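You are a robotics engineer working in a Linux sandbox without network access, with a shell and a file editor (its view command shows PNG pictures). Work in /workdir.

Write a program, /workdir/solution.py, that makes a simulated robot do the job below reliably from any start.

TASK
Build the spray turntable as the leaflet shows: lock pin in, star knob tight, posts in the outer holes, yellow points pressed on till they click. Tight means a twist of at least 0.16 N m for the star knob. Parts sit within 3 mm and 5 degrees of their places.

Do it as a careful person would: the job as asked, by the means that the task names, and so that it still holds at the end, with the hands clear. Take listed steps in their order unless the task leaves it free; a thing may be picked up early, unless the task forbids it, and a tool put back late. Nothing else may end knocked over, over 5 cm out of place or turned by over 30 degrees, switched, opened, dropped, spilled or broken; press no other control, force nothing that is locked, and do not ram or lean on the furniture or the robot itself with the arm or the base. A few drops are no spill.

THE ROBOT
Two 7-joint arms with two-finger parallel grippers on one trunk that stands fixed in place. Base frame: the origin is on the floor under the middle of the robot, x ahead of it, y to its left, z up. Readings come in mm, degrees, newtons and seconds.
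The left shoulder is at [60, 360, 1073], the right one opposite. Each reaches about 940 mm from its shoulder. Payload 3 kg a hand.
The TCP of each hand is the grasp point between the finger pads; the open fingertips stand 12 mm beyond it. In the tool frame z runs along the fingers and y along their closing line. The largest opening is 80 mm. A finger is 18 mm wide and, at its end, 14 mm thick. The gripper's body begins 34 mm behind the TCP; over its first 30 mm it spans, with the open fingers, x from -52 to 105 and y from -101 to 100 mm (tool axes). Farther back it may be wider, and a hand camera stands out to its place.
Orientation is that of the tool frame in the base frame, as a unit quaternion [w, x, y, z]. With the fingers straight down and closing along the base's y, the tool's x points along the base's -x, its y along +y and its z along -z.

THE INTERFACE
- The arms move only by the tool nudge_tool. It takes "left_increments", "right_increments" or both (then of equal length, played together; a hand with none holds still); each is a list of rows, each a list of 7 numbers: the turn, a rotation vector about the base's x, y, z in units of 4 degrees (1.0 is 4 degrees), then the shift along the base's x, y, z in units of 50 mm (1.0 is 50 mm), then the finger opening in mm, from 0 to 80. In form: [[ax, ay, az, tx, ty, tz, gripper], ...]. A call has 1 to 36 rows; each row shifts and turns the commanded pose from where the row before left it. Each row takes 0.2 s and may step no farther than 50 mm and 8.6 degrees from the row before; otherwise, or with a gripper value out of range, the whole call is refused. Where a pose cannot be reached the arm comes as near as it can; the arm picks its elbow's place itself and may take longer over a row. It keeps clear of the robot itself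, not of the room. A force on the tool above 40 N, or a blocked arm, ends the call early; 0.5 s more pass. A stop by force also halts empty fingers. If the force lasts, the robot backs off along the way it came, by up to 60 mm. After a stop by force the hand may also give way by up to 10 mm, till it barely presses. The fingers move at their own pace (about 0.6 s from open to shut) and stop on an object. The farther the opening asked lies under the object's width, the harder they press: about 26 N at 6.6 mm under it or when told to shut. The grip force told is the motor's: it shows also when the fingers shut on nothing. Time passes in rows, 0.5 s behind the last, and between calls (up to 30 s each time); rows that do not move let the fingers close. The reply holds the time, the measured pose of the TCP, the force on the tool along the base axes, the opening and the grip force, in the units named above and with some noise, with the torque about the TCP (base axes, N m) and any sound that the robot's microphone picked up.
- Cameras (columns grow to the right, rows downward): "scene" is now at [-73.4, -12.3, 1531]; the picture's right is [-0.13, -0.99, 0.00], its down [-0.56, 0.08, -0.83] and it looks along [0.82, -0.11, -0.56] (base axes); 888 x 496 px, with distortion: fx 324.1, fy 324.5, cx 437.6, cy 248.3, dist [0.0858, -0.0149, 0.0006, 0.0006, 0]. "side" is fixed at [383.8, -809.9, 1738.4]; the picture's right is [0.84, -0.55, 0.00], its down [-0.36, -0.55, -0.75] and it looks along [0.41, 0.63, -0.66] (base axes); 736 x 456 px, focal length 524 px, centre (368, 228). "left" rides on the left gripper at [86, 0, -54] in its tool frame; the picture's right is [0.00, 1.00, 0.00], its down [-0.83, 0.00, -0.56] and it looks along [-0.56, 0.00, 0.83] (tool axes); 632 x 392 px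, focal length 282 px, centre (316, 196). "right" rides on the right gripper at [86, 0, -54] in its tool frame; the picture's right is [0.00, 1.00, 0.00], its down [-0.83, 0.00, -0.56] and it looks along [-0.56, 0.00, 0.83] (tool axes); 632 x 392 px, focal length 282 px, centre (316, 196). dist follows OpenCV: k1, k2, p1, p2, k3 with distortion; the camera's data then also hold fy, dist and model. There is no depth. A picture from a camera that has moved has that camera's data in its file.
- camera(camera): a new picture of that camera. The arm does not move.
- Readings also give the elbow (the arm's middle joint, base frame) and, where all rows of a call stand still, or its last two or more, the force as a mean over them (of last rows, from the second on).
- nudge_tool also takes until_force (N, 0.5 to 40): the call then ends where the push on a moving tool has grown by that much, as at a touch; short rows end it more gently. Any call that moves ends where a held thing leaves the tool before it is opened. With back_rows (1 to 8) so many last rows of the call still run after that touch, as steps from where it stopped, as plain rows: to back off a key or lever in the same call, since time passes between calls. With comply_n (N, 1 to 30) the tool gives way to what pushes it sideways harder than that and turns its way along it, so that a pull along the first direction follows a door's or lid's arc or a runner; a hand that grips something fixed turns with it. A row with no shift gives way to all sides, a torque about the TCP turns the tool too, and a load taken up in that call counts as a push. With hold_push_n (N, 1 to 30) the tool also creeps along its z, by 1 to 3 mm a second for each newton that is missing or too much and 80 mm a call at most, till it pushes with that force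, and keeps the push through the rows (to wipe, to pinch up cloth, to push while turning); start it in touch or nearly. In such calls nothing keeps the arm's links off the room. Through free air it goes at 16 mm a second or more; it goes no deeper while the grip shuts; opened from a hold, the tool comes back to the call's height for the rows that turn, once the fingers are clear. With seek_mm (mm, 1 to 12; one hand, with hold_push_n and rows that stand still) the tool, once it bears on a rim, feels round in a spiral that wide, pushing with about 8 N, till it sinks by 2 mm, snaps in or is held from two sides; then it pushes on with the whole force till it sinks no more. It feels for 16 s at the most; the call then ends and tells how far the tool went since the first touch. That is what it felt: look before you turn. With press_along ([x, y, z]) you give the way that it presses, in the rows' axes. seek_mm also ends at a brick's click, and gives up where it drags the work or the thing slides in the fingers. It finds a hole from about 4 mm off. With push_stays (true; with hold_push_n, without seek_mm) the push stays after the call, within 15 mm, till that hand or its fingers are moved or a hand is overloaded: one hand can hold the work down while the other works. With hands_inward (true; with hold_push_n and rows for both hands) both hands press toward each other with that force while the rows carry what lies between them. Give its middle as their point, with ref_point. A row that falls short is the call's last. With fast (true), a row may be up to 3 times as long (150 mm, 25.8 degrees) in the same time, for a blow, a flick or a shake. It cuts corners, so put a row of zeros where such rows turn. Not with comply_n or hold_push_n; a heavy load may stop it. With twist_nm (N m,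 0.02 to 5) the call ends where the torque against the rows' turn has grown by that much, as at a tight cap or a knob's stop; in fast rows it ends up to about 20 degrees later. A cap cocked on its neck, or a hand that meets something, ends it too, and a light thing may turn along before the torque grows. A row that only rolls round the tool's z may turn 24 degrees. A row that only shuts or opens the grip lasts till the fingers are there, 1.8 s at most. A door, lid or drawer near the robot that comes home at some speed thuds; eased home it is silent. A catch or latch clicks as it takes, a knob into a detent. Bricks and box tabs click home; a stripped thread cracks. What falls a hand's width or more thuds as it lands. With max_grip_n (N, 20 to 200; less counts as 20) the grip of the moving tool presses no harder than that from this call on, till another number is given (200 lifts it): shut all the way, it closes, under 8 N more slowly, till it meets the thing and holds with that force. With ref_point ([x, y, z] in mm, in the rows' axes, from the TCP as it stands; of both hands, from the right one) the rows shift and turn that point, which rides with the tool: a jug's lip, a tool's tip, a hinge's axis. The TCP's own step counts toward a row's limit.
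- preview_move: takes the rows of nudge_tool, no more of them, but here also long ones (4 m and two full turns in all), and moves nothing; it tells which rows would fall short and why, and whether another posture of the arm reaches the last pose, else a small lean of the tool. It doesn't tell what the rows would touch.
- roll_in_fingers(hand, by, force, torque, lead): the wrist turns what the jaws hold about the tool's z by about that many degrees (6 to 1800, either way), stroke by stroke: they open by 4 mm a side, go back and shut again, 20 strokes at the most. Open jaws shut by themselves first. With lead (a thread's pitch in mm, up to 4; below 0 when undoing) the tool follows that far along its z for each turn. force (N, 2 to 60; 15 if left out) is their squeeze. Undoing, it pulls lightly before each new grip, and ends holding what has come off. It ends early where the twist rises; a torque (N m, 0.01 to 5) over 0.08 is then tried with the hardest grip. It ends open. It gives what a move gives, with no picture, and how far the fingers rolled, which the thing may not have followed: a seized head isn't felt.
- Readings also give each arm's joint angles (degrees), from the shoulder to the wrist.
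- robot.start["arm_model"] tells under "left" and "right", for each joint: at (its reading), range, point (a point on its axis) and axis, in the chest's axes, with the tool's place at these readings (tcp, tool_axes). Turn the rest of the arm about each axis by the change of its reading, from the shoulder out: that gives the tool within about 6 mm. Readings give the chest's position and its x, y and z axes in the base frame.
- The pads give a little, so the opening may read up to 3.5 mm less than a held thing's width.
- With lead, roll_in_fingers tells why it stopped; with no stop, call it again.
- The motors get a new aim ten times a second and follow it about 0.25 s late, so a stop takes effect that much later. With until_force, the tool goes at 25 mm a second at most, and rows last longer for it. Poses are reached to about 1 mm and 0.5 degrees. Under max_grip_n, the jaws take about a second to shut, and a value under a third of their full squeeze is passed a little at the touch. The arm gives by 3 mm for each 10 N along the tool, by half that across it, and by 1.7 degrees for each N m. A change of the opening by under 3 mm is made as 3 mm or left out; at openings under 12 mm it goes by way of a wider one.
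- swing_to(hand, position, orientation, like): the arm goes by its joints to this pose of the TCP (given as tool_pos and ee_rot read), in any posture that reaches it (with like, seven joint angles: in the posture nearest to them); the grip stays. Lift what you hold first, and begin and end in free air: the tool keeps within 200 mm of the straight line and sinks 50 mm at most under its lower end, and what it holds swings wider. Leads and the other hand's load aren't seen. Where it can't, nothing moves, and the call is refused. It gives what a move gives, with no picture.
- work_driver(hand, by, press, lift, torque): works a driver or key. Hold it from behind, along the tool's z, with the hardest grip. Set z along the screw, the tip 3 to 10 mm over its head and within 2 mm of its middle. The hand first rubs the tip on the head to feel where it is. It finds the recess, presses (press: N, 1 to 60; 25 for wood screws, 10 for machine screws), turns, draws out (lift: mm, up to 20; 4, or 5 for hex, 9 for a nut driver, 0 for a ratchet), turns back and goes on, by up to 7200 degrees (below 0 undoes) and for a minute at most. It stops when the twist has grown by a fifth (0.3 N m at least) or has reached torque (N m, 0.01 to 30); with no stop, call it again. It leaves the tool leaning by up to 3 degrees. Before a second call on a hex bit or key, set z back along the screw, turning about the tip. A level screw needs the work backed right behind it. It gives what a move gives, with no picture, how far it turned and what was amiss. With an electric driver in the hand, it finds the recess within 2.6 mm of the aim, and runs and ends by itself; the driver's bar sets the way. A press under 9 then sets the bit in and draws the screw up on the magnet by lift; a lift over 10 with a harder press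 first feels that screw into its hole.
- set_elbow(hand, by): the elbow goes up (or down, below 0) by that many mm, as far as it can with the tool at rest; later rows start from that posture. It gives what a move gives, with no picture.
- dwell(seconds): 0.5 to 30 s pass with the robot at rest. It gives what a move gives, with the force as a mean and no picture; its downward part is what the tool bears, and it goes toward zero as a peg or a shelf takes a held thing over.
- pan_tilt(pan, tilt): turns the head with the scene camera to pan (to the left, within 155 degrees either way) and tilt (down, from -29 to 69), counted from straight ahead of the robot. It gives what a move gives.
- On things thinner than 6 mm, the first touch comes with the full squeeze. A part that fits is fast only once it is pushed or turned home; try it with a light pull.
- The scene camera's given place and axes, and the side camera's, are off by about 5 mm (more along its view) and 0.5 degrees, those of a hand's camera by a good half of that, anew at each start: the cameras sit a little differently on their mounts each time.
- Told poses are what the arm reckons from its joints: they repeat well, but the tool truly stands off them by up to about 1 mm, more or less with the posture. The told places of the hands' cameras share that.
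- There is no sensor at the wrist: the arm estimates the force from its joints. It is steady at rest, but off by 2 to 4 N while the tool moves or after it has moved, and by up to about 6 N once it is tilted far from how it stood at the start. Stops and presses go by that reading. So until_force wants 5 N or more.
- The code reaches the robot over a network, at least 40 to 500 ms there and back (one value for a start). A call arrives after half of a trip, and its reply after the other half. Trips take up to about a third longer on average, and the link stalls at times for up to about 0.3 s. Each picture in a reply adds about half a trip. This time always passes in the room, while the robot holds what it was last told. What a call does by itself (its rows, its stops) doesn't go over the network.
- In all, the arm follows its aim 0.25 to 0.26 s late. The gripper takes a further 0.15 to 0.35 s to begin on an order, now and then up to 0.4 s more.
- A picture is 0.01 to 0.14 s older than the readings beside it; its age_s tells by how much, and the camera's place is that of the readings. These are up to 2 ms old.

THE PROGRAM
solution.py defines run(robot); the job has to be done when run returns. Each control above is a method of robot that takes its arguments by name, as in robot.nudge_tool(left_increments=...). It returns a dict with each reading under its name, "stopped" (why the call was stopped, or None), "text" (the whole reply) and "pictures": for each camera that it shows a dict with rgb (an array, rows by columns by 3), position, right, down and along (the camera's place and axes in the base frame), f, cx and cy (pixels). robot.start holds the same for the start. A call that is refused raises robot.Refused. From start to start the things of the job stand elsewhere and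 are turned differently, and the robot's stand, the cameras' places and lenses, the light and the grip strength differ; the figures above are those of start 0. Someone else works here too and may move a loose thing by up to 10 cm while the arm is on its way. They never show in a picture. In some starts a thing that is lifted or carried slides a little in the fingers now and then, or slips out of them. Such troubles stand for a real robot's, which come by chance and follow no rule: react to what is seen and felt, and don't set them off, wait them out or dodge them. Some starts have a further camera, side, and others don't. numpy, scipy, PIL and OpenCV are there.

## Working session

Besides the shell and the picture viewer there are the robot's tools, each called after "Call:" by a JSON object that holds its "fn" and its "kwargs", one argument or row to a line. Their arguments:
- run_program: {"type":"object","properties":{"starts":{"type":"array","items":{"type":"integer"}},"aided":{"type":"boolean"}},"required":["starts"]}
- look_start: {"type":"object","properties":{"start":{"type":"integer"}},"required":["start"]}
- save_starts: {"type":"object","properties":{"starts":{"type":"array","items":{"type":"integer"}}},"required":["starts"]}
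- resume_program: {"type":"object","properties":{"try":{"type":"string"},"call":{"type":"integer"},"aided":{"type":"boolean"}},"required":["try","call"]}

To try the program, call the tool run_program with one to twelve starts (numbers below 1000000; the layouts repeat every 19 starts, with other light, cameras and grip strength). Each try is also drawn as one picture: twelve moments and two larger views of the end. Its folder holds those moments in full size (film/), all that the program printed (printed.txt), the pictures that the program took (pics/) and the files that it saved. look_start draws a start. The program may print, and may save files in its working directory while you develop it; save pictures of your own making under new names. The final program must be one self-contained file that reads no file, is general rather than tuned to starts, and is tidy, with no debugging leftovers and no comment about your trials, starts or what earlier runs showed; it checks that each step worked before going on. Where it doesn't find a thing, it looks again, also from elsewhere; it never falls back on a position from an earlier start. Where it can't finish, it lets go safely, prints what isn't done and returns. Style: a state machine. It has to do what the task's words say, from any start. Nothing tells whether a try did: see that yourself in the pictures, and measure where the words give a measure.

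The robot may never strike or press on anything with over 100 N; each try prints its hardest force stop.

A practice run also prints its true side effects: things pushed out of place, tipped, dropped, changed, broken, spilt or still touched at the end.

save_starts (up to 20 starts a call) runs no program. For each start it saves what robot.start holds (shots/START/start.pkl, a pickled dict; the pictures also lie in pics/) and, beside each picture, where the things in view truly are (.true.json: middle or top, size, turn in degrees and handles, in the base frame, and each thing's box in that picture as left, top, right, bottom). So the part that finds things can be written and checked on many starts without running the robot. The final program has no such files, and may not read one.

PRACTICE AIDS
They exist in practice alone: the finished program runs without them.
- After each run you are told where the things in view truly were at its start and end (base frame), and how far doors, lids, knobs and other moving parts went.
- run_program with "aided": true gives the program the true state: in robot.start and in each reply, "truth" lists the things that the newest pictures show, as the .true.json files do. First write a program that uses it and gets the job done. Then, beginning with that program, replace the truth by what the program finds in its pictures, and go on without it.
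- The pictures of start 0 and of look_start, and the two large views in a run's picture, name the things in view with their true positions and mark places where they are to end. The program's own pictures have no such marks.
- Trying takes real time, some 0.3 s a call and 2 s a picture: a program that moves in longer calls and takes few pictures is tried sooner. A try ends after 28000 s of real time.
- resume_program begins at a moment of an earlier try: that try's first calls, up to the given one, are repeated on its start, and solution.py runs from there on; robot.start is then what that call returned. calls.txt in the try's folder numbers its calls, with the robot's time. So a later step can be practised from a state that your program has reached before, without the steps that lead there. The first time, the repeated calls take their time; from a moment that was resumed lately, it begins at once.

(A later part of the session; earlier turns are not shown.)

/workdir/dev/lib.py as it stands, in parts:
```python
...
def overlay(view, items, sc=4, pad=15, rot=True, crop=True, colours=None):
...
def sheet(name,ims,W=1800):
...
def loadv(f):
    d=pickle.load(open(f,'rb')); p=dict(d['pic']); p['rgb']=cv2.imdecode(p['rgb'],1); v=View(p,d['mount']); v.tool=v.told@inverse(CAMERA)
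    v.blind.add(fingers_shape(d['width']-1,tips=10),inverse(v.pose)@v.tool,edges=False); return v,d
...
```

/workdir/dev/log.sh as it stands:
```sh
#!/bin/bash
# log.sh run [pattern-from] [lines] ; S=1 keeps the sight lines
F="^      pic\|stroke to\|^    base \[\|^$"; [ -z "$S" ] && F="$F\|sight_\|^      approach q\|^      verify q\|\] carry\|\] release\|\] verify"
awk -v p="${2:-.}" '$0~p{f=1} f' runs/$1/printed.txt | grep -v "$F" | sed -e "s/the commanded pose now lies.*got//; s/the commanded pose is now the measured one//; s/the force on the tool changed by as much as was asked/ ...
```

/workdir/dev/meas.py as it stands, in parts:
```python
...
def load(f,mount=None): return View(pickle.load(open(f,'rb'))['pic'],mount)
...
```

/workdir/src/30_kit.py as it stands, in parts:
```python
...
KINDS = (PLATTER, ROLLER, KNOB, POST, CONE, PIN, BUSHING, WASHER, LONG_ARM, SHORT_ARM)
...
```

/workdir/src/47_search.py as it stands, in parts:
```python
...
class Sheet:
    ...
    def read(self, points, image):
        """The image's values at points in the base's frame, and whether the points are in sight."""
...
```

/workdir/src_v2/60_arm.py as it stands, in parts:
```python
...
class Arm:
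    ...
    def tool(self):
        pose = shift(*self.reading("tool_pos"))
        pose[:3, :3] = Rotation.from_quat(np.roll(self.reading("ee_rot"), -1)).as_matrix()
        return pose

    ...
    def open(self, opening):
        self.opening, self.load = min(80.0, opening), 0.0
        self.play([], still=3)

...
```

View /workdir/pics/a.png

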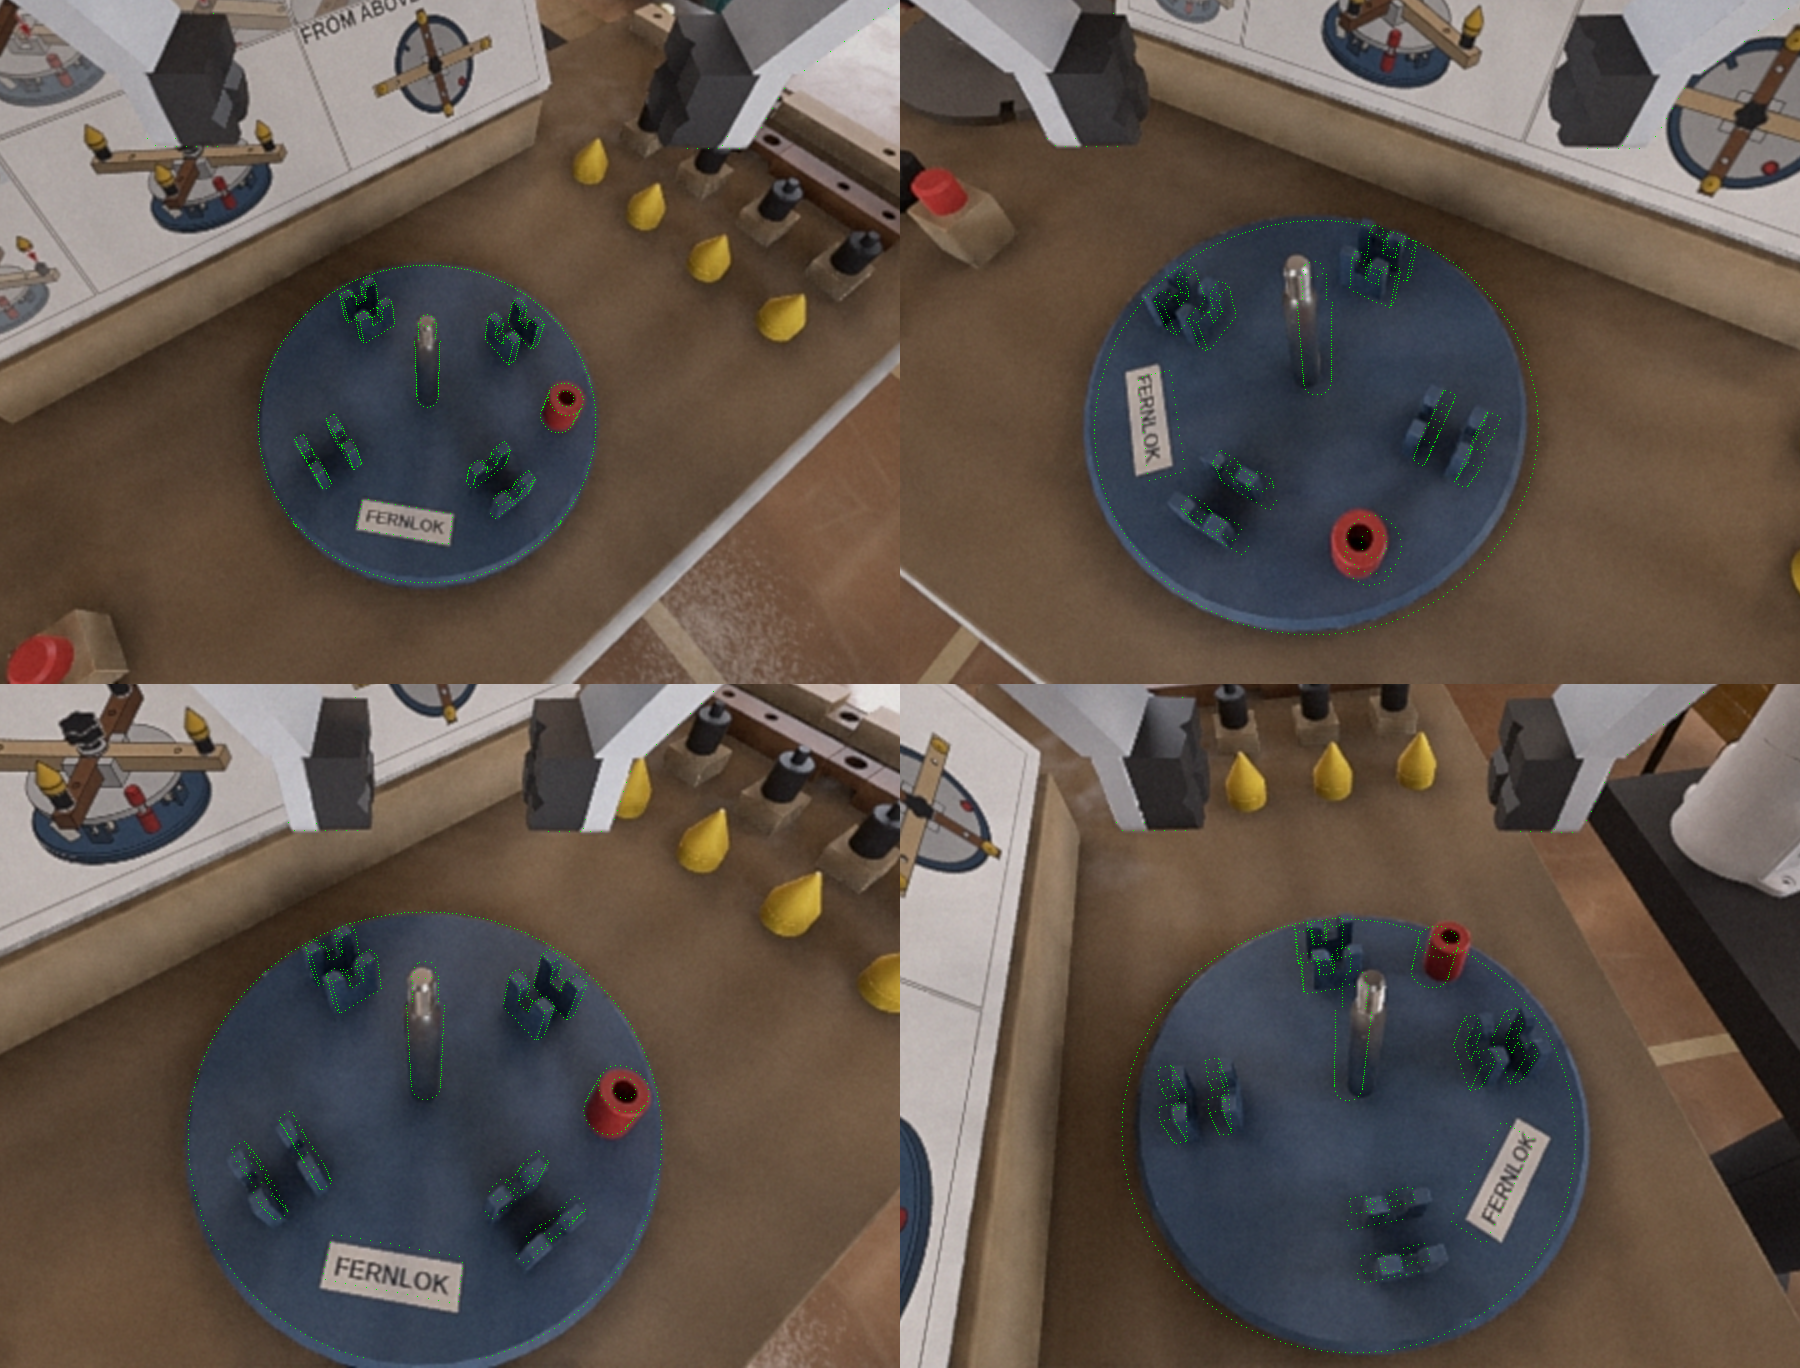

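```bash
cd /workdir; S=1 dev/log.sh 017_start24 "== roller" 95 | grep -v "^ [a-z ]* \[.*lean\|^ base\|sight_host\|approach q\|verify q"
```

```text
[60 t88 c0.4] choose == roller 1 in its fork: right cost 7.0 grip [2.95 0. 0.52] yaw -0 lean 10 -> yaw -1 lean 14
[63 t104 c0.2] approach err [-1.17 -0.44 1.63] tilt 90
[67 t112 c0.0] grasp w 27.3 gf 31 q [38. 44. 2. 66. -9. 62. 44.]
[70 t117 c0.1] carry 
 sight_held q0.30 d [ 0.15 -0.13 -0.02] r [-0. 0.29 0.08]
 sight_held q0.35 d [ 1.78 0.22 -0.58] r [ 0.04 -6.4 -1.25]
 sight_held q0.35 d [ 4.92 0.54 -2.64] r [ 0. -0.28 -0.06]
align: the roller has slid too far in the fingers
[71 t117 c0.0] recover 
[71 t117 c0.1] put_away 
[74 t124 c0.1] carry 
 sight_held q0.44 d [-0.13 -0.3 0.11] r [-0.01 0.01 -0.01]
 sight_held q0.62 d [-0.23 -0.5 0.51] r [-4.37 4.29 0.12]
 #77 ["row 12 (right hand): TOUCH; "] [673.2, 114.9, 997.8] [-0.5, -0.3, -0.2]
[77 t129 c0.2] set_down 
[80 t134 c0.0] release 
[94 t159 c1.0] survey 
 SEARCH missing []
[94 t159 c0.2] choose == roller 1 in its fork: right cost 6.3 grip [2.95 0. 0.52] yaw 46 lean 10 -> yaw -1 lean 14
[99 t174 c0.2] approach err [-0.62 -0.54 1.69] tilt 90
[106 t186 c0.0] grasp w 27.3 gf 31 q [28. 41. 14. 72. -9. 58. -4.]
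[109 t192 c0.1] carry 
 sight_held q0.29 d [ 0.09 -0.15 0.49] r [-0. 0.34 0.08]
 sight_held q0.35 d [ 0.15 -0.15 1.38] r [ 0. 14.33 2.4 ]
 sight_held q0.40 d [0.43 0.1 0.7 ] r [ 0.01 22.59 3.87]
align: the roller has slid too far in the fingers
[110 t192 c0.0] recover 
[110 t192 c0.1] put_away 
[113 t198 c0.1] carry 
 sight_held q0.43 d [0.31 0.07 0.09] r [-0.04 0.04 0. ]
 sight_held q0.47 d [-0.09 -0.43 0.88] r [ 6.47 -5.66 -0.14]
 sight_held q0.57 d [ 0.84 0.57 -0.34] r [ 17.74 -15.45 -0.31]
 #115 [] ['right hand out of reach, approached as far as the arm can: row 3 (row 3: the arm is stretched; short by 2.0 mm and 7.0 degrees)'] [672.8, 113.8, 1008.5] [-1.0, -1.2, 0.3]
 #116 ["row 11 (right hand): TOUCH; "] [672.2, 113.8, 998.4] [-1.8, -0.5, 2.1]
[116 t203 c0.3] set_down 
 #118 [] ['heard: thud, thud'] [671.6, 113.0, 1013.2] [-0.1, -0.3, 1.0]
 #119 [] ['right hand out of reach, approached as far as the arm can: row 1 (row 1: the arm is stretched; short by 11.0 mm and 0.0 degrees)'] [671.8, 112.8, 1014.8] [-0.7, -0.4, 0.7]
[119 t207 c0.0] release 
survey: the right arm did not reach its pose
[123 t219 c0.0] recover 
[165 t277 c9.8] survey 
 SEARCH roller 0.00; roller 0.16; roller 0.11; roller 0.00; roller 0.08; roller 0.09; lock pin 0.77 missing ['roller']
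[165 t277 c1.0] choose == roller 1 in its fork: left cost 15.3 grip [3. 0. 0.] yaw 2 lean 0 -> yaw 0 lean 0 mounting False
[170 t299 c0.2] approach err [-0.24 0.34 1.64] tilt 90
[176 t309 c0.0] grasp w 26.9 gf 31 q [ 42. 21. -40. 108. 15. 57. -4.]
[179 t314 c0.1] carry 
 sight_held q0.68 d [ 0.51 -0.39 0.63] r [-0. -0.2 0.01]
 sight_held q0.68 d [ 0.49 -0.4 0.65] r [-0.02 -0.3 0.07]
 #182 ["row 11 (left hand): TOUCH; "] [674.8, 115.9, 997.5] [1.8, 1.1, 1.7]
[182 t319 c0.2] set_down 
[185 t324 c0.0] release 
[197 t339 c6.6] survey 
 SEARCH roller 0.00; roller 0.00; roller 0.00; roller 0.00; roller 0.28; roller 0.34 missing []
[197 t339 c0.3] choose == roller 1 in its fork: right cost 6.6 grip [2.95 0. 0.52] yaw -0 lean 10 -> yaw -1 lean 14
[202 t360 c0.3] approach err [-1.75 0.19 2.13] tilt 90
[206 t368 c0.0] grasp w 26.9 gf 31 q [ 47. 42. -12. 70. 2. 61. 38.]
[209 t374 c0.1] carry 
 sight_held q0.30 d [ 0.03 0. -0.18] r [-0. 0.55 0.1 ]
 sight_held q0.38 d [ 1.59 0.57 -0.75] r [ 0.07 -5.81 -1.23]
 sight_held q0.36 d [ 1.26 0.5 -0.59] r [ 0.07 -6.29 -1.33]
 sight_held q0.38 d [-0.15 -0.22 0.02] r [-0. -0.08 -0.02]
 sight_held q0.56 d [-0.08 -0.47 0.31] r [-0.05 5.5 0.93]
 sight_held q0.34 d [ 0.21 -0.01 -0.02] r [ 0. -0.16 -0. ]
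 sight_held q0.35 d [ 0.61 -0.04 -0.21] r [-0. -0.04 0.15]
 sight_held q0.33 d [ 8.72 0.47 -5.22] r [-0.05 5.53 1.27]
[219 t384 c0.8] align inhand [-1.55 0. 0.76 0.05 -0.52 0.22] seat [-1.09 -1.28 -0.38]
 sight_held q0.12 d [-0.08 -0.02 -0.05] r [-0. 0.21 0.04]
 sight_held q0.13 d [-3.85 -1.25 4.17] r [-0.02 -3.14 -0.47]
 sight_held q0.17 d [13.73 -0.13 -1.29] r [-0.02 0.6 0.18]
[221 t388 c0.3] insert inhand [-1.55 0. 0.76 0.05 -0.52 0.22] seat [-1.09 -1.28 -0.38] at [0.78 0.22 0.27] q [24. 45. -8. 62. 14. 61. 14.]
[224 t393 c0.0] release 
roller 1 in its fork: off by [-0. -0.5 0.1], share 0.59
[225 t393 c0.1] verify 
[225 t393 c0.2] choose == roller 2 in its fork: left cost 4.7 grip [5.42 0. 0.96] yaw 1 lean 10 -> yaw -91 lean 14
[230 t407 c0.2] approach err [-0.56 -0.08 1.64] tilt 90
[240 t423 c0.0] grasp w 26.9 gf 31 q [ 62. 21. -53. 115. 21. 44. -2.]
[243 t428 c0.1] carry 
 sight_held q0.69 d [-0.45 -0.24 0.12] r [-0.17 0.01 -0.03]
 sight_held q0.70 d [-0.38 -0.97 -0.08] r [-0.41 0.03 -0.08]
[249 t435 c0.2] align inhand [-0.25 -0.42 -0.15 0.01 -0.17 -0.01] seat [0.08 0.43 0.06]
 sight_held q0.59 d [-0.03 0.07 -0.01] r [0.17 0. 0.02]
 sight_held q0.61 d [-0.11 0.94 0.23] r [0.56 0.01 0.01]
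```

```bash
cd /workdir; cat > dev/t11.py <<'EOF'
exec(open('/workdir/dev/lib.py').read())
# t11.py RUN n n n : held-part pictures, with the held estimate before that picture
R=sys.argv[1]; ims=[]; K={k.name:k for k in KINDS}
for n in sys.argv[2:]:
    v,d=loadv(f'/workdir/runs/{R}/v{int(n):03d}.pkl')
    it=[(K[d['kind']].shape,v.tool@d['held'])] if d['held'] is not None else []
    o=overlay(v,it,sc=3,crop=False)
    ims.append(o[0:750,500:1400])
sheet('a',ims)
EOF
python3 dev/t11.py 017_start24 71 110 114 180
```

```text
(no output)
```

View /workdir/pics/a.png

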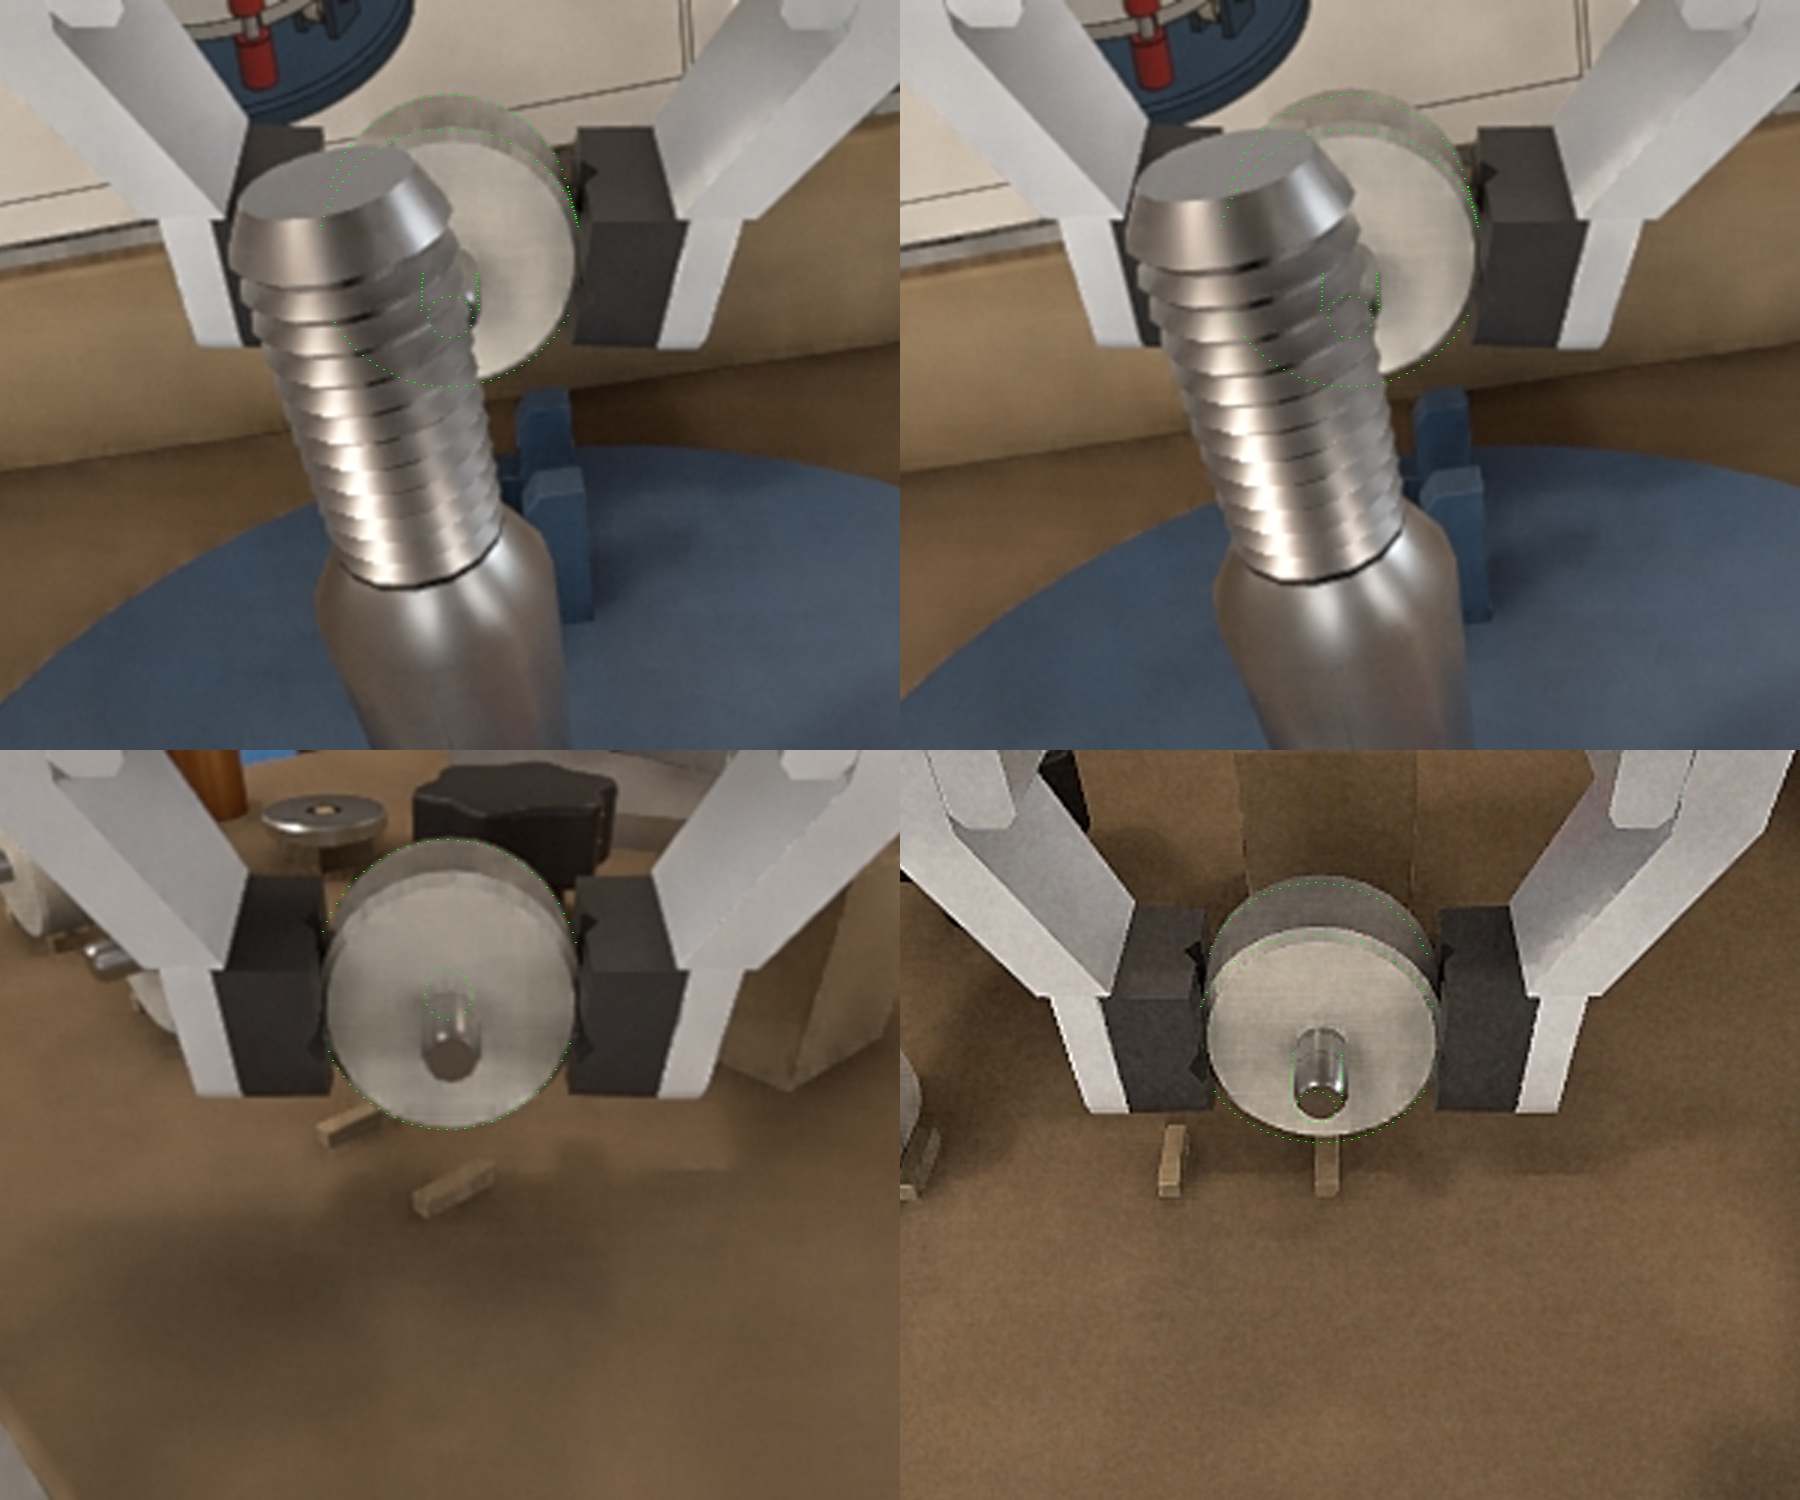

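```bash
cd /workdir; S=1 dev/log.sh 017_start31 "== short arm" 62 | grep -v "^ base\|approach q"; grep "stroke to" runs/017_start31/printed.txt | tail -5 | cut -c1-150
```

```text
[294 t435 c0.2] choose == short arm in the hub: right cost 1.6 grip [42. 0. 17.] yaw -0 lean 0 -> yaw 179 lean 0
[297 t440 c0.2] approach err [ 1.14 -0.13 0.01] tilt 0
[305 t451 c0.0] grasp w 19.4 gf 23 q [ 7. 32. -10. 85. 6. 64. -4.]
[308 t458 c0.1] carry 
 sight_held q0.63 d [ 0.03 -0.12 0.37] r [ 0.01 0.73 -0.13]
 sight_held q0.68 d [ 1.21 -0.15 0.68] r [ 0.03 1. -0.15]
 sight_host q0.26 d [-0.28 -0.88 0.13] r [0. 0. 0.53]
[312 t462 c0.2] align inhand [ 0.25 0.03 -0.91 -0. -0.73 0.12] seat [0. 0. 0.]
 #313 ["row 16 (right hand): TOUCH; "] [663.0, -33.0, 1074.7] [-0.6, -1.1, 1.7]
 #314 ["row 15 (right hand): TOUCH; "] [662.9, -33.5, 1061.0] [-1.4, -0.9, 2.4]
 #315 SEEK ['the right : [0.6, -0.7, -3.8]'] [663.5, -33.9, 1057.2] [1.8, 2.3, 8.7]
 sight_held q0.06 d [0.1 0.21 0.3 ] r [-0.02 -0.41 -0.03]
 sight_held q0.13 d [ 5.35 0.01 13.05] r [-0.41 -8.18 0.24]
 sight_held q0.49 d [-7. 0.03 13.64] r [ -0.81 -19.29 -0.27]
the short arm stopped 14.5 mm short of its seat
[317 t488 c0.4] insert inhand [-10.08 0.14 0.2 0.11 18.57 0.27] seat [0. 0. 0.] at [-7. -2.25 39.18] q [ 12. 25. 21. 84. -10. 72. -144.]
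 sight_held q0.47 d [ 0.08 -0.03 0.04] r [ 0.02 0.11 -0.02]
 sight_held q0.73 d [ 9. -0.51 3.41] r [ 0.09 0.55 -0.02]
[318 t488 c0.1] align inhand [ 0. 0. -0. 0. 0. 0.] seat [0. 0. 0.]
[321 t496 c0.1] carry 
 sight_held q0.75 d [-0.1 -0. -0.03] r [-0.02 0.05 -0.12]
 sight_host q0.44 d [ 1.3 -0.36 0.25] r [ 0. -0. 0.88]
[325 t499 c0.1] align inhand [ 0.1 -0.08 0.03 0.06 0.05 0.1 ] seat [ 1.3 -0.36 0.25]
 #326 ["row 14 (right hand): TOUCH; "] [750.2, -34.3, 1076.3] [-0.4, 0.4, 1.2]
 #327 ["row 15 (right hand): TOUCH; "] [749.0, -34.4, 1065.4] [-2.5, -0.9, 3.3]
 #328 SEEK ['the right : [-0.3, 0.2, -6.0]', 'row 3 (right hand): SANK; '] [748.6, -34.0, 1059.3] [2.2, -0.1, 1.6]
 sight_held q0.08 d [-0.1 -0.07 0.26] r [0. 0.48 0.01]
 sight_held q0.61 d [-1.18 -0.2 4.7 ] r [-0.12 7.01 0.16]
[329 t510 c0.1] insert inhand [ 0.18 -0.14 0.59 0.11 7.06 0.01] seat [ 1.3 -0.36 0.25] at [-1.41 0.42 10.61] q [26. 31. 0. 81. -9. 52. 31.]
[332 t514 c0.0] release 
 sight_host q0.42 d [ 0.37 -0.43 0.47] r [-0. -0. 0.15]
 verify q0.69 d [-0.4 -0.12 -0.53] r [ 0.5 -0.6 -0.15]
short arm in the hub: off by [-0.4 -0.1 -0.5], share 0.69
[333 t514 c0.2] verify 
[333 t514 c0.1] choose == washer on the spindle: left cost 4.9 grip [0. 0. 7.] yaw 0 lean 0 -> yaw -30 lean 0
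[338 t527 c0.3] approach err [0.26 0.47 0.04] tilt 0
[346 t538 c0.0] grasp w 29.3 gf 23 q [ 11. 20. -6. 104. 3. 56. 5.]
[349 t543 c0.1] carry 
 sight_held q0.72 d [ 0.21 -0.15 0.74] r [-0.78 -1.35 0. ]
 sight_host q0.58 d [-0.69 -0.13 -0.02] r [-0. -0. -0.21]
[355 t549 c0.1] align inhand [-0.07 -0.02 -0.74 0.01 -1.56 0. ] seat [-0.69 -0.13 -0.02]
 sight_held q0.64 d [-0.08 0.08 0.04] r [-0.11 -0.26 0. ]
 sight_held q0.56 d [ 0.22 -0.19 -0.03] r [-0.85 -1.22 -0. ]
[357 t551 c0.1] insert inhand [ 0.08 0. -0.77 -0.02 -1.84 -0. ] seat [-0.69 -0.13 -0.02] at [ 0.35 0.09 -0.14] q [28. 46. 6. 50. -4. 86. 3.]
[360 t555 c0.0] release 
 sight_host q0.68 d [-0.38 0.23 -0.03] r [-0. -0. 0.14]
 verify q0.72 d [-0.24 0.02 0.4 ] r [-0.62 -1.25 -0. ]
washer on the spindle: off by [-0.2 0. 0.4], share 0.72
[361 t555 c0.1] verify 
[361 t555 c0.6] choose == star knob tight: left cost 1.5 grip [ 0. 0. 23.] yaw -30 lean 10 -> yaw 0 lean 10
[364 t560 c0.2] approach err [-0.09 0.77 0.43] tilt 0
[369 t568 c0.0] grasp w 34.5 gf 23 q [ 9. 17. 2. 110. 4. 44. -21.]
[372 t573 c0.1] carry 
 sight_held q0.38 d [ 0.9 -0.11 0.71] r [ 0.07 -1.16 -0. ]
 sight_held q0.39 d [1.18 0.07 0.62] r [ 0.47 -1.45 0.05]
 sight_held q0.44 d [-0.16 -0.13 1.17] r [0.26 0.17 0.03]
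 sight_host q0.54 d [-0.42 -0.21 -0. ] r [ 0. -0. -0.21]
[374 t574 c0.4] align inhand [-0.56 -0.14 -0.61 -0.07 -1.16 0.02] seat [-0.42 -0.21 -0. ]
 #375 ["row 8 (left hand): TOUCH; "] [705.1, -34.5, 1092.8] [-0.4, 0.5, 1.2]
stroke to -121, turned 1381 of 2433, twist -0.08, None
stroke to -121, turned 1561 of 2433, twist -0.01, None
stroke to -121, turned 1741 of 2433, twist 0.02, None
stroke to -121, turned 1921 of 2433, twist -0.02, None
stroke to -121, turned 2101 of 2433, twist 0.00, None
```

```bash
cd /workdir; S=1 dev/log.sh 017_start33 "== post 1" 400 | grep -v "^ base\|approach q" | grep -n "" | awk -F: '$1<=400' | grep "post . in\|stopped\|== point" | head -20 | cut -c1-150
```

```text
1:[416 t814 c0.6] choose == post 1 in its outer hole: right cost 0.0 grip [ 0. 0. 29.] yaw 15 lean 0 -> yaw 14 lean 0
19:post 1 in its outer hole: off by [ 0.3 -0.2 -0.2], share 0.74
21:[444 t855 c0.2] choose == post 2 in its outer hole: right cost 0.2 grip [ 0. 0. 29.] yaw 90 lean 0 -> yaw 30 lean 0
39:post 2 in its outer hole: off by [ 0.3 -0.1 0. ], share 0.63
41:[471 t897 c0.2] choose == post 3 in its outer hole: right cost 0.5 grip [ 0. 0. 29.] yaw -0 lean 0 -> yaw 14 lean 0
59:post 3 in its outer hole: off by [ 0.3 -0.1 -0.1], share 0.72
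61:[500 t941 c0.1] choose == post 4 in its outer hole: right cost 0.5 grip [ 0. 0. 29.] yaw -0 lean 0 -> yaw 28 lean 0
79:post 4 in its outer hole: off by [ 0.2 0.2 -0.1], share 0.73
81:[523 t974 c0.3] choose == point 1 clicked on: right cost 2.4 grip [ 0. 0. 13.] yaw 0 lean 0 -> yaw 13 lean 0
102:[558 t1020 c0.1] choose == point 2 clicked on: right cost 2.4 grip [ 0. 0. 13.] yaw 17 lean 0 -> yaw 29 lean 0
120:[588 t1061 c0.1] choose == point 3 clicked on: right cost 2.4 grip [ 0. 0. 13.] yaw -22 lean 0 -> yaw 14 lean 0
144:[638 t1139 c0.2] choose == point 3 clicked on: right cost 0.2 grip [ 0. 0. 10.] yaw 14 lean 0 -> yaw 14 lean 0
158:[678 t1187 c0.2] choose == point 3 clicked on: right cost 0.3 grip [ 0. 0. 10.] yaw -16 lean 0 -> yaw -16 lean 0
172:[717 t1236 c0.2] choose == point 3 clicked on: right cost 0.4 grip [ 0. 0. 10.] yaw -46 lean 0 -> yaw -46 lean 0
186:[755 t1283 c0.1] choose == point 3 clicked on: right cost 0.2 grip [ 0. 0. 10.] yaw 14 lean 0 -> yaw 14 lean 0
200:[794 t1331 c0.1] choose == point 3 clicked on: right cost 0.4 grip [ 0. 0. 13.] yaw 44 lean 1 -> yaw 44 lean 0
225:[840 t1394 c0.1] choose == point 3 clicked on: right cost 0.6 grip [ 0. 0. 13.] yaw 74 lean 0 -> yaw 74 lean 0
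249:[895 t1465 c0.1] choose == point 3 clicked on: right cost 0.3 grip [ 0. 0. 10.] yaw -16 lean 0 -> yaw 74 lean 0
263:the point stopped 13.0 mm short of its seat
272:the point stopped 13.0 mm short of its seat
```

```bash
cd /workdir; S=1 dev/log.sh 017_start33 "== point 3" 40 | grep -v "^ base\|approach q"; grep -A14 "turned 2101" runs/017_start31/printed.txt | cut -c1-200 | grep -v pic; grep -A3 "survey" runs/017_start31/printed.txt | tail -12 | grep "star knob \[" | cut -c1-150
```

```text
[588 t1061 c0.1] choose == point 3 clicked on: right cost 2.4 grip [ 0. 0. 13.] yaw -22 lean 0 -> yaw 14 lean 0
[591 t1066 c0.1] approach err [ -65.44 -210.57 -102.89] tilt 0
[597 t1076 c0.0] grasp w 22.4 gf 44 q [ 0. 9. 1. 119. -0. 52. 24.]
[600 t1081 c0.1] carry 
 sight_held q0.72 d [ 0.66 0.31 -0.39] r [ 0.14 -0.52 0. ]
 sight_host q0.62 d [-2.99 -2.11 -0.06] r [ 0. -0. 0.]
 sight_held q0.83 d [ 0.36 0.12 -0.24] r [ 0.06 -0.19 -0. ]
 sight_host q0.58 d [-2.44 -2.16 -0.04] r [ 0. -0. -0.]
[606 t1086 c0.1] align inhand [-0.93 0.16 0.63 -0.02 -0.74 -0. ] seat [-2.44 -2.16 -0.04]
 #607 ["row 9 (right hand): TOUCH; "] [600.0, -268.9, 1101.1] [1.4, -0.1, 1.2]
 #608 SEEK ['the right : [-0.6, 2.5, -0.5]', 'heard: snap', 'row 3 (right hand): SANK; '] [599.7, -266.2, 1094.3] [1.2, -2.5, 0.5]
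 sight_held q0.78 d [ 0. 0.14 -0.12] r [-0.06 -0.06 0. ]
[609 t1104 c0.1] insert inhand [-0.96 0.32 0.75 0.05 -0.79 0. ] seat [-2.44 -2.16 -0.04] at [ 0.02 2.96 -0.54] q [ 4. -0. 6. 115. -0. 66. -4.]
the point did not click
[621 t1119 c0.1] click 
[624 t1124 c0.0] release 
 sight_host q0.54 d [-1.16 -0.73 -0. ] r [-0. -0. -0.]
 verify q0.92 d [-0.04 0.02 -0.32] r [ 0.08 -0.45 -0. ]
point 3 clicked on: off by [-0. 0. -0.3], share 0.92
verify: the point is not seen to be home
[626 t1126 c0.0] recover 
[638 t1139 c0.7] survey 
 point [ -2.45 -132.81 120.88] lean 0 err [ -95.23 -130.37 0.99] tilt 0
 SEARCH missing []
[638 t1139 c0.2] choose == point 3 clicked on: right cost 0.2 grip [ 0. 0. 10.] yaw 14 lean 0 -> yaw 14 lean 0
[641 t1142 c0.2] approach err [ -95.66 -130.32 0.99] tilt 0
[649 t1154 c0.0] grasp w 22.9 gf 44 q [ 6. -1. 4. 117. -0. 64. -5.]
the point did not click
[661 t1169 c0.1] click 
[664 t1173 c0.0] release 
 sight_host q0.91 d [ 0.54 -0.56 0. ] r [ 0. -0. -0.]
 verify q0.90 d [-0.05 0.01 -0.25] r [ 0.15 -0.51 -0. ]
point 3 clicked on: off by [-0.1 0. -0.3], share 0.90
verify: the point is not seen to be home
[666 t1175 c0.0] recover 
[678 t1187 c0.7] survey 
 point [ -0.68 -132.73 120.69] lean 0 err [ -93.46 -131.29 0.8 ] tilt 0
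 SEARCH missing []
stroke to -121, turned 2101 of 2433, twist 0.00, None
tighten: the fingers stopped at 38.9 mm, not at 36
[426 t786 c0.0] recover 
[440 t802 c8.1] survey 
    star knob [53.2  40.8  36.61] lean 94 err [ 53.34  40.85 -64.37] tilt 0
  SEARCH star knob 0.37; star knob 0.20; star knob 0.32; star knob 0.44; star knob 0.21; star knob 0.14 missing []
    base [705.21 -34.05 976.02] yaw 0.11 left [-1.5  -0.82 -4.26 -0.38  0.05  0.31] right [-0.97 -1.01 -2.58 -0.28 -0.2   0.21]
[440 t802 c0.1] choose 
no grasp suits the star knob as it lies
[440 t802 c0.1] drag 
```

```bash
cd /workdir; for s in 21 25 26 28 29 30 31 33 35; do echo "== $s gf $(grep -m1 -o 'gf [0-9]*' runs/017_start$s/printed.txt)"; grep "stroke to" runs/017_start$s/printed.txt | tail -4 | cut -c1-75| sed 's/stroke to//; s/stopped in//' | tr '\n' '|'; echo; python3 - <<EOF
import pickle,glob
f=sorted(glob.glob('/workdir/runs/017_start$s/v*.pkl'),key=lambda f:int(f.split('/v')[-1][:-4]))
seen={}
for g in f[-12:]:
    for t in pickle.load(open(g,'rb'))['truth'] or []:
        if t['name'] in('star knob','thick washer','short arm','long arm','platter'): seen[t['name']]=(t['centre'][2],t.get('tilt'))
print('   ',seen)
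EOF
done; grep -n "stroke to" runs/017_start28/printed.txt | cut -c1-100 | sed -n '10,26p'
```

```text
== 21 gf gf 30
 109, turned 2531 of 2427, twist 0.21,  row 2 (right han| 108, turned 2532 of 2427, twist 0.26,  row 2 (right han| 107, turned 2533 of 2427, twist 0.23,  row 2 (right han| 107, turned 2533 of 2427, twist 0.43,  row 2 (right han|
    {'platter': (1040.0, 0), 'long arm': (1049.0, 0), 'short arm': (1049.0, 0), 'thick washer': (1059.0, 0), 'star knob': (1075.0, 0)}
== 25 gf gf 30
 7, turned 2573 of 2605, twist 0.22,  row 2 (left hand):| 6, turned 2574 of 2605, twist 0.24,  row 2 (left hand):| 5, turned 2575 of 2605, twist 0.25,  row 2 (left hand):| 4, turned 2576 of 2605, twist 0.30,  row 2 (left hand):|
    {'platter': (1040.0, 0), 'long arm': (1048.0, 0), 'short arm': (1048.0, 0), 'thick washer': (1059.0, 0), 'star knob': (1075.0, 0)}
== 26 gf gf 40
 -120, turned 2160 of 1412, twist -0.10, None| -120, turned 2340 of 1412, twist -0.02, None| -120, turned 2520 of 1412, twist -0.19, None| 47, turned 2533 of 1412, twist 0.36,  row 3 (left hand)|
    {'platter': (1040.0, 0), 'long arm': (1049.0, 0), 'short arm': (1049.0, 0), 'thick washer': (1059.0, 0), 'star knob': (1075.0, 0)}
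== 28 gf gf 31
 -2, turned 2 of -465, twist 0.22,  row 2 (right hand): | 115, turned 5 of -465, twist 0.20,  row 2 (right hand):| 115, turned 5 of -465, twist 0.21,  row 2 (right hand):| 113, turned 7 of -465, twist 0.35,  row 2 (right hand):|
    {'platter': (1040.0, 0), 'long arm': (1048.0, 0), 'short arm': (1048.0, 0), 'thick washer': (1059.0, 0), 'star knob': (1075.0, 0)}
== 29 gf gf 34
 75, turned 2565 of 2736, twist 0.25,  row 2 (right hand| 74, turned 2566 of 2736, twist 0.14,  row 2 (right hand| 71, turned 2569 of 2736, twist 0.25,  row 2 (right hand| 70, turned 2570 of 2736, twist 0.30,  row 2 (right hand|
    {'platter': (1040.0, 0), 'long arm': (1048.0, 0), 'short arm': (1048.0, 0), 'thick washer': (1059.0, 0), 'star knob': (1075.0, 0)}
== 30 gf gf 44
 38, turned 322 of 322, twist 0.23,  row 3 (right hand):| 37, turned 323 of 322, twist 0.26,  row 2 (right hand):| 36, turned 324 of 322, twist 0.23,  row 2 (right hand):| 25, turned 335 of 322, twist 0.32,  row 3 (right hand):|
    {'platter': (1040.0, 0), 'long arm': (1048.0, 0), 'short arm': (1048.0, 0), 'thick washer': (1059.0, 0), 'star knob': (1075.0, 0)}
== 31 gf gf 23
 -121, turned 1561 of 2433, twist -0.01, None| -121, turned 1741 of 2433, twist 0.02, None| -121, turned 1921 of 2433, twist -0.02, None| -121, turned 2101 of 2433, twist 0.00, None|
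    {'platter': (1040.0, 0), 'long arm': (1049.0, 0), 'short arm': (1049.0, 0), 'thick washer': (1060.0, 0), 'star knob': (1077.0, 0)}
== 33 gf gf 44
 -119, turned 2519 of 2087, twist -0.19, None| 117, turned 2523 of 2087, twist 0.18,  row 3 (right han| 114, turned 2526 of 2087, twist 0.17,  row 2 (right han| 112, turned 2528 of 2087, twist 0.32,  row 2 (right han|
    {'platter': (1040.0, 0), 'long arm': (1049.0, 0), 'short arm': (1048.0, 0), 'thick washer': (1059.0, 0), 'star knob': (1075.0, 0)}
== 35 gf gf 28
 -130, turned 2530 of 2432, twist 0.31,  row 34 (left ha| 49, turned 2531 of 2432, twist 0.14,  row 2 (left hand)| 48, turned 2532 of 2432, twist 0.28,  row 2 (left hand)| 47, turned 2533 of 2432, twist 0.32,  row 2 (left hand)|
    {'platter': (1040.0, 0), 'long arm': (1049.0, 0), 'short arm': (1048.0, 0), 'thick washer': (1059.0, 0), 'star knob': (1075.0, 0)}
298:stroke to -180, turned 2340 of 1360, twist -0.03, None
300:stroke to -133, turned 2533 of 1360, twist 0.08, stopped in row 34 (left hand): the torque grew 
302:stroke to 29, turned 2551 of 1360, twist 0.25, stopped in row 5 (left hand): the torque grew by 
304:stroke to 28, turned 2552 of 1360, twist 0.19, stopped in row 2 (left hand): the torque grew by 
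306:stroke to 22, turned 2558 of 1360, twist 0.21, stopped in row 3 (left hand): the torque grew by 
308:stroke to 20, turned 2560 of 1360, twist 0.21, stopped in row 2 (left hand): the torque grew by 
310:stroke to 19, turned 2561 of 1360, twist 0.21, stopped in row 2 (left hand): the torque grew by 
326:stroke to -2, turned 2 of -465, twist 0.22, stopped in row 2 (right hand): the torque grew by th
328:stroke to 115, turned 5 of -465, twist 0.20, stopped in row 2 (right hand): the torque grew by t
330:stroke to 115, turned 5 of -465, twist 0.21, stopped in row 2 (right hand): the torque grew by t
332:stroke to 113, turned 7 of -465, twist 0.35, stopped in row 2 (right hand): the torque grew by t
```

```bash
cd /workdir; dev/log.sh 017_start30 "== star knob" 34 | grep -v "^ base\|approach" | cut -c1-170; echo; S=1 dev/log.sh 017_start30 "." 400 | grep -B9 "verify: the short\|align: the roller" | cut -c1-150; S=1 dev/log.sh 017_start35 "." 400 | grep -B9 -A5 "verify: the roller" | cut -c1-150
```

```text
[446 t868 c0.6] choose == star knob tight: left cost 4.0 grip [ 0. 0. 23.] yaw -30 lean 20 -> yaw 0 lean 20
[454 t884 c0.0] grasp w 34.7 gf 44 q [ 32. 24. -24. 105. 27. 36. -36.]
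[458 t890 c0.3] align inhand [ 0. 0. -0. 0. 0. 0.] seat [0. 0. 0.]
[467 t903 c0.3] align inhand [ 0.02 0.06 0.07 0.02 0.22 -0.01] seat [ 1.11 -0.19 0.02]
 #468 ["row 8 (left hand): TOUCH; "] [760.9, -35.8, 1095.7] [-1.5, 1.3, 1.1]
 #469 ["row 8 (left hand): TOUCH; "] [760.6, -35.5, 1095.7] [-1.0, 1.3, 1.5]
 #470 SEEK ['the left : [-5.3, 0.6, -2.3]', 'row 3 (left hand): SANK; '] [756.1, -35.3, 1093.5] [5.6, -2.6, 1.7]
the star knob stopped 5.2 mm short of its seat
[472 t920 c0.3] insert inhand [ 3.17 -0.14 -2.09 -0.3 -4.91 -0.06] seat [ 1.11 -0.19 0.02] at [-7.76 0.56 14.77] q [ 47. 44. -28. 57. 12. 68. 26.]
align: the left arm did not reach its pose
[478 t929 c0.0] recover 
[478 t929 c0.1] put_away 
 #487 ["row 9 (left hand): TOUCH; "] [682.2, 141.3, 999.9] [-1.1, 0.7, 1.5]
[487 t944 c0.3] set_down 
[502 t965 c1.1] survey 
 star knob [-75.55 177.99 13.4 ] lean 0 err [-1.23 -0.73 0.17] tilt 0
 SEARCH star knob 0.65 missing []
[502 t965 c0.1] choose == star knob tight: left cost 4.0 grip [ 0. 0. 23.] yaw -14 lean 20 -> yaw 0 lean 20
[510 t980 c0.0] grasp w 34.3 gf 44 q [ 39. 15. -20. 117. 6. 28. 1.]
[519 t994 c0.4] align inhand [-0.49 0.62 -0.36 0.01 0.45 -0. ] seat [ 0.93 -0.22 -0.03]
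 #520 ["row 9 (left hand): TOUCH; "] [754.6, -36.4, 1096.7] [-1.0, -1.5, 1.2]
 #521 SEEK ['the left : [-1.7, 0.7, -3.3]', 'row 3 (left hand): SANK; '] [753.1, -35.3, 1093.5] [-8.5, 3.3, 1.3]
[522 t1002 c0.3] insert inhand [-0.35 0.74 -0.4 0.03 0.56 -0.02] seat [ 0.93 -0.22 -0.03] at [-1.98 0.84 1.27] q [ 45. 40. -21. 65. 4. 59. 30.]
tighten: the fingers stopped at 31.6 mm, not at 36
[672 t1396 c0.0] recover 
[690 t1435 c6.5] survey 
 SEARCH star knob 0.22; star knob 0.00; star knob 0.14; star knob 0.16; star knob 0.24; star knob 0.23 missing ['star knob']
 JOINTS #692 nudge_tool right [-129. 50. 147. 115. -26. 108. 32.]
 JOINTS #693 swing_to right [-15. -36. 2. 117. 1. 99. -2.]
[735 t1518 c3.5] survey 
 star knob [ 0.83 -0.62 100.52] lean 1 err [-0.99 0.02 0.27] tilt 0

 SEARCH missing []
[92 t166 c0.3] choose == roller 1 in its fork: right cost 9.3 grip [2.95 0. 0.52] yaw 48 lean 10 -> yaw -1 lean 14
 approach q0.80 d [1.14 0.12 0. ] r [-0. 0. -2.22]
[97 t182 c0.2] approach err [-0.31 -0.55 0.64] tilt 90
[107 t198 c0.0] grasp w 26.9 gf 44 q [34. 50. 11. 58. -8. 63. -2.]
[110 t204 c0.1] carry 
 sight_held q0.32 d [ 0.11 -0.28 0. ] r [-0. -0.01 0.02]
 sight_held q0.39 d [-1.53 -0.17 1.32] r [-0.11 13.76 2.41]
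 sight_held q0.44 d [-1.23 0.12 0.76] r [-0.15 20.42 3.62]
align: the roller has slid too far in the fingers
--
 #375 ["row 7 (right hand): TOUCH; "] [710.9, -34.2, 1061.3] [-0.8, -0.4, 0.5]
 #376 SEEK ['the right : [-0.8, -0.3, -1.4]', 'row 3 (right hand): SANK; '] [709.7, -34.6, 1060.1] [3.1, 0.9, -1.6]
 sight_held q0.62 d [0.08 0.18 0.72] r [ 0. -0.87 0.2 ]
 sight_held q0.61 d [0.06 0.17 0.72] r [-0. -0.88 0.23]
[377 t733 c0.2] insert inhand [ 2.05 -0.2 -1.58 -0.01 0.03 -0.08] seat [0.37 1.73 0.07] at [-0.14 -0.26 10.46] q [ -6. 41. 49. 74. -32. 75. -138.]
[380 t740 c0.0] release 
 sight_host q0.40 d [0.69 1.39 0.26] r [ 0. 0. -1.36]
 verify q0.26 d [ 0.09 -0.26 0.39] r [0.98 2.18 0.4 ]
short arm in the hub: off by [ 0.1 -0.3 0.4], share 0.26
verify: the short arm is not seen to be home
 #78 ["row 20 (left hand): TOUCH; "] [718.2, 14.6, 1010.7] [-1.4, -0.3, 1.8]
 sight_held q0.14 d [0.05 0.08 0.1 ] r [ 0. 0.08 -0. ]
 sight_held q0.18 d [ 1.31 -0.91 4.49] r [-0.01 3.22 -0.02]
 sight_held q0.34 d [16.06 -0.74 4.06] r [ -0.04 -25.28 -0.25]
[79 t119 c0.3] insert inhand [-13.44 -0.68 -5.35 -0.04 -25.64 0.28] seat [-0.51 -0.15 -0.24] at [16.36 -0.66 5.47] q [21. 40. 10. 69. -6. 72. 30.]
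[82 t124 c0.0] release 
 sight_host q0.38 d [-0.66 -0.15 -0.16] r [-0. 0. -0.05]
 verify q0.30 d [-0.47 -0.08 0.01] r [-0.03 -0.41 0.52]
roller 1 in its fork: off by [-0.5 -0.1 0. ], share 0.30
verify: the roller is not seen to be home
[84 t126 c0.0] recover 
[96 t137 c0.6] survey 
 roller [61.64 -0.38 35.01] lean 87 err [-0.25 -0.71 3.04] tilt 90
 SEARCH missing []
[96 t137 c0.1] choose == roller 1 in its fork: left cost 2.3 grip [0. 0. 0.] yaw -1 lean 3 -> yaw -0 lean 0
```

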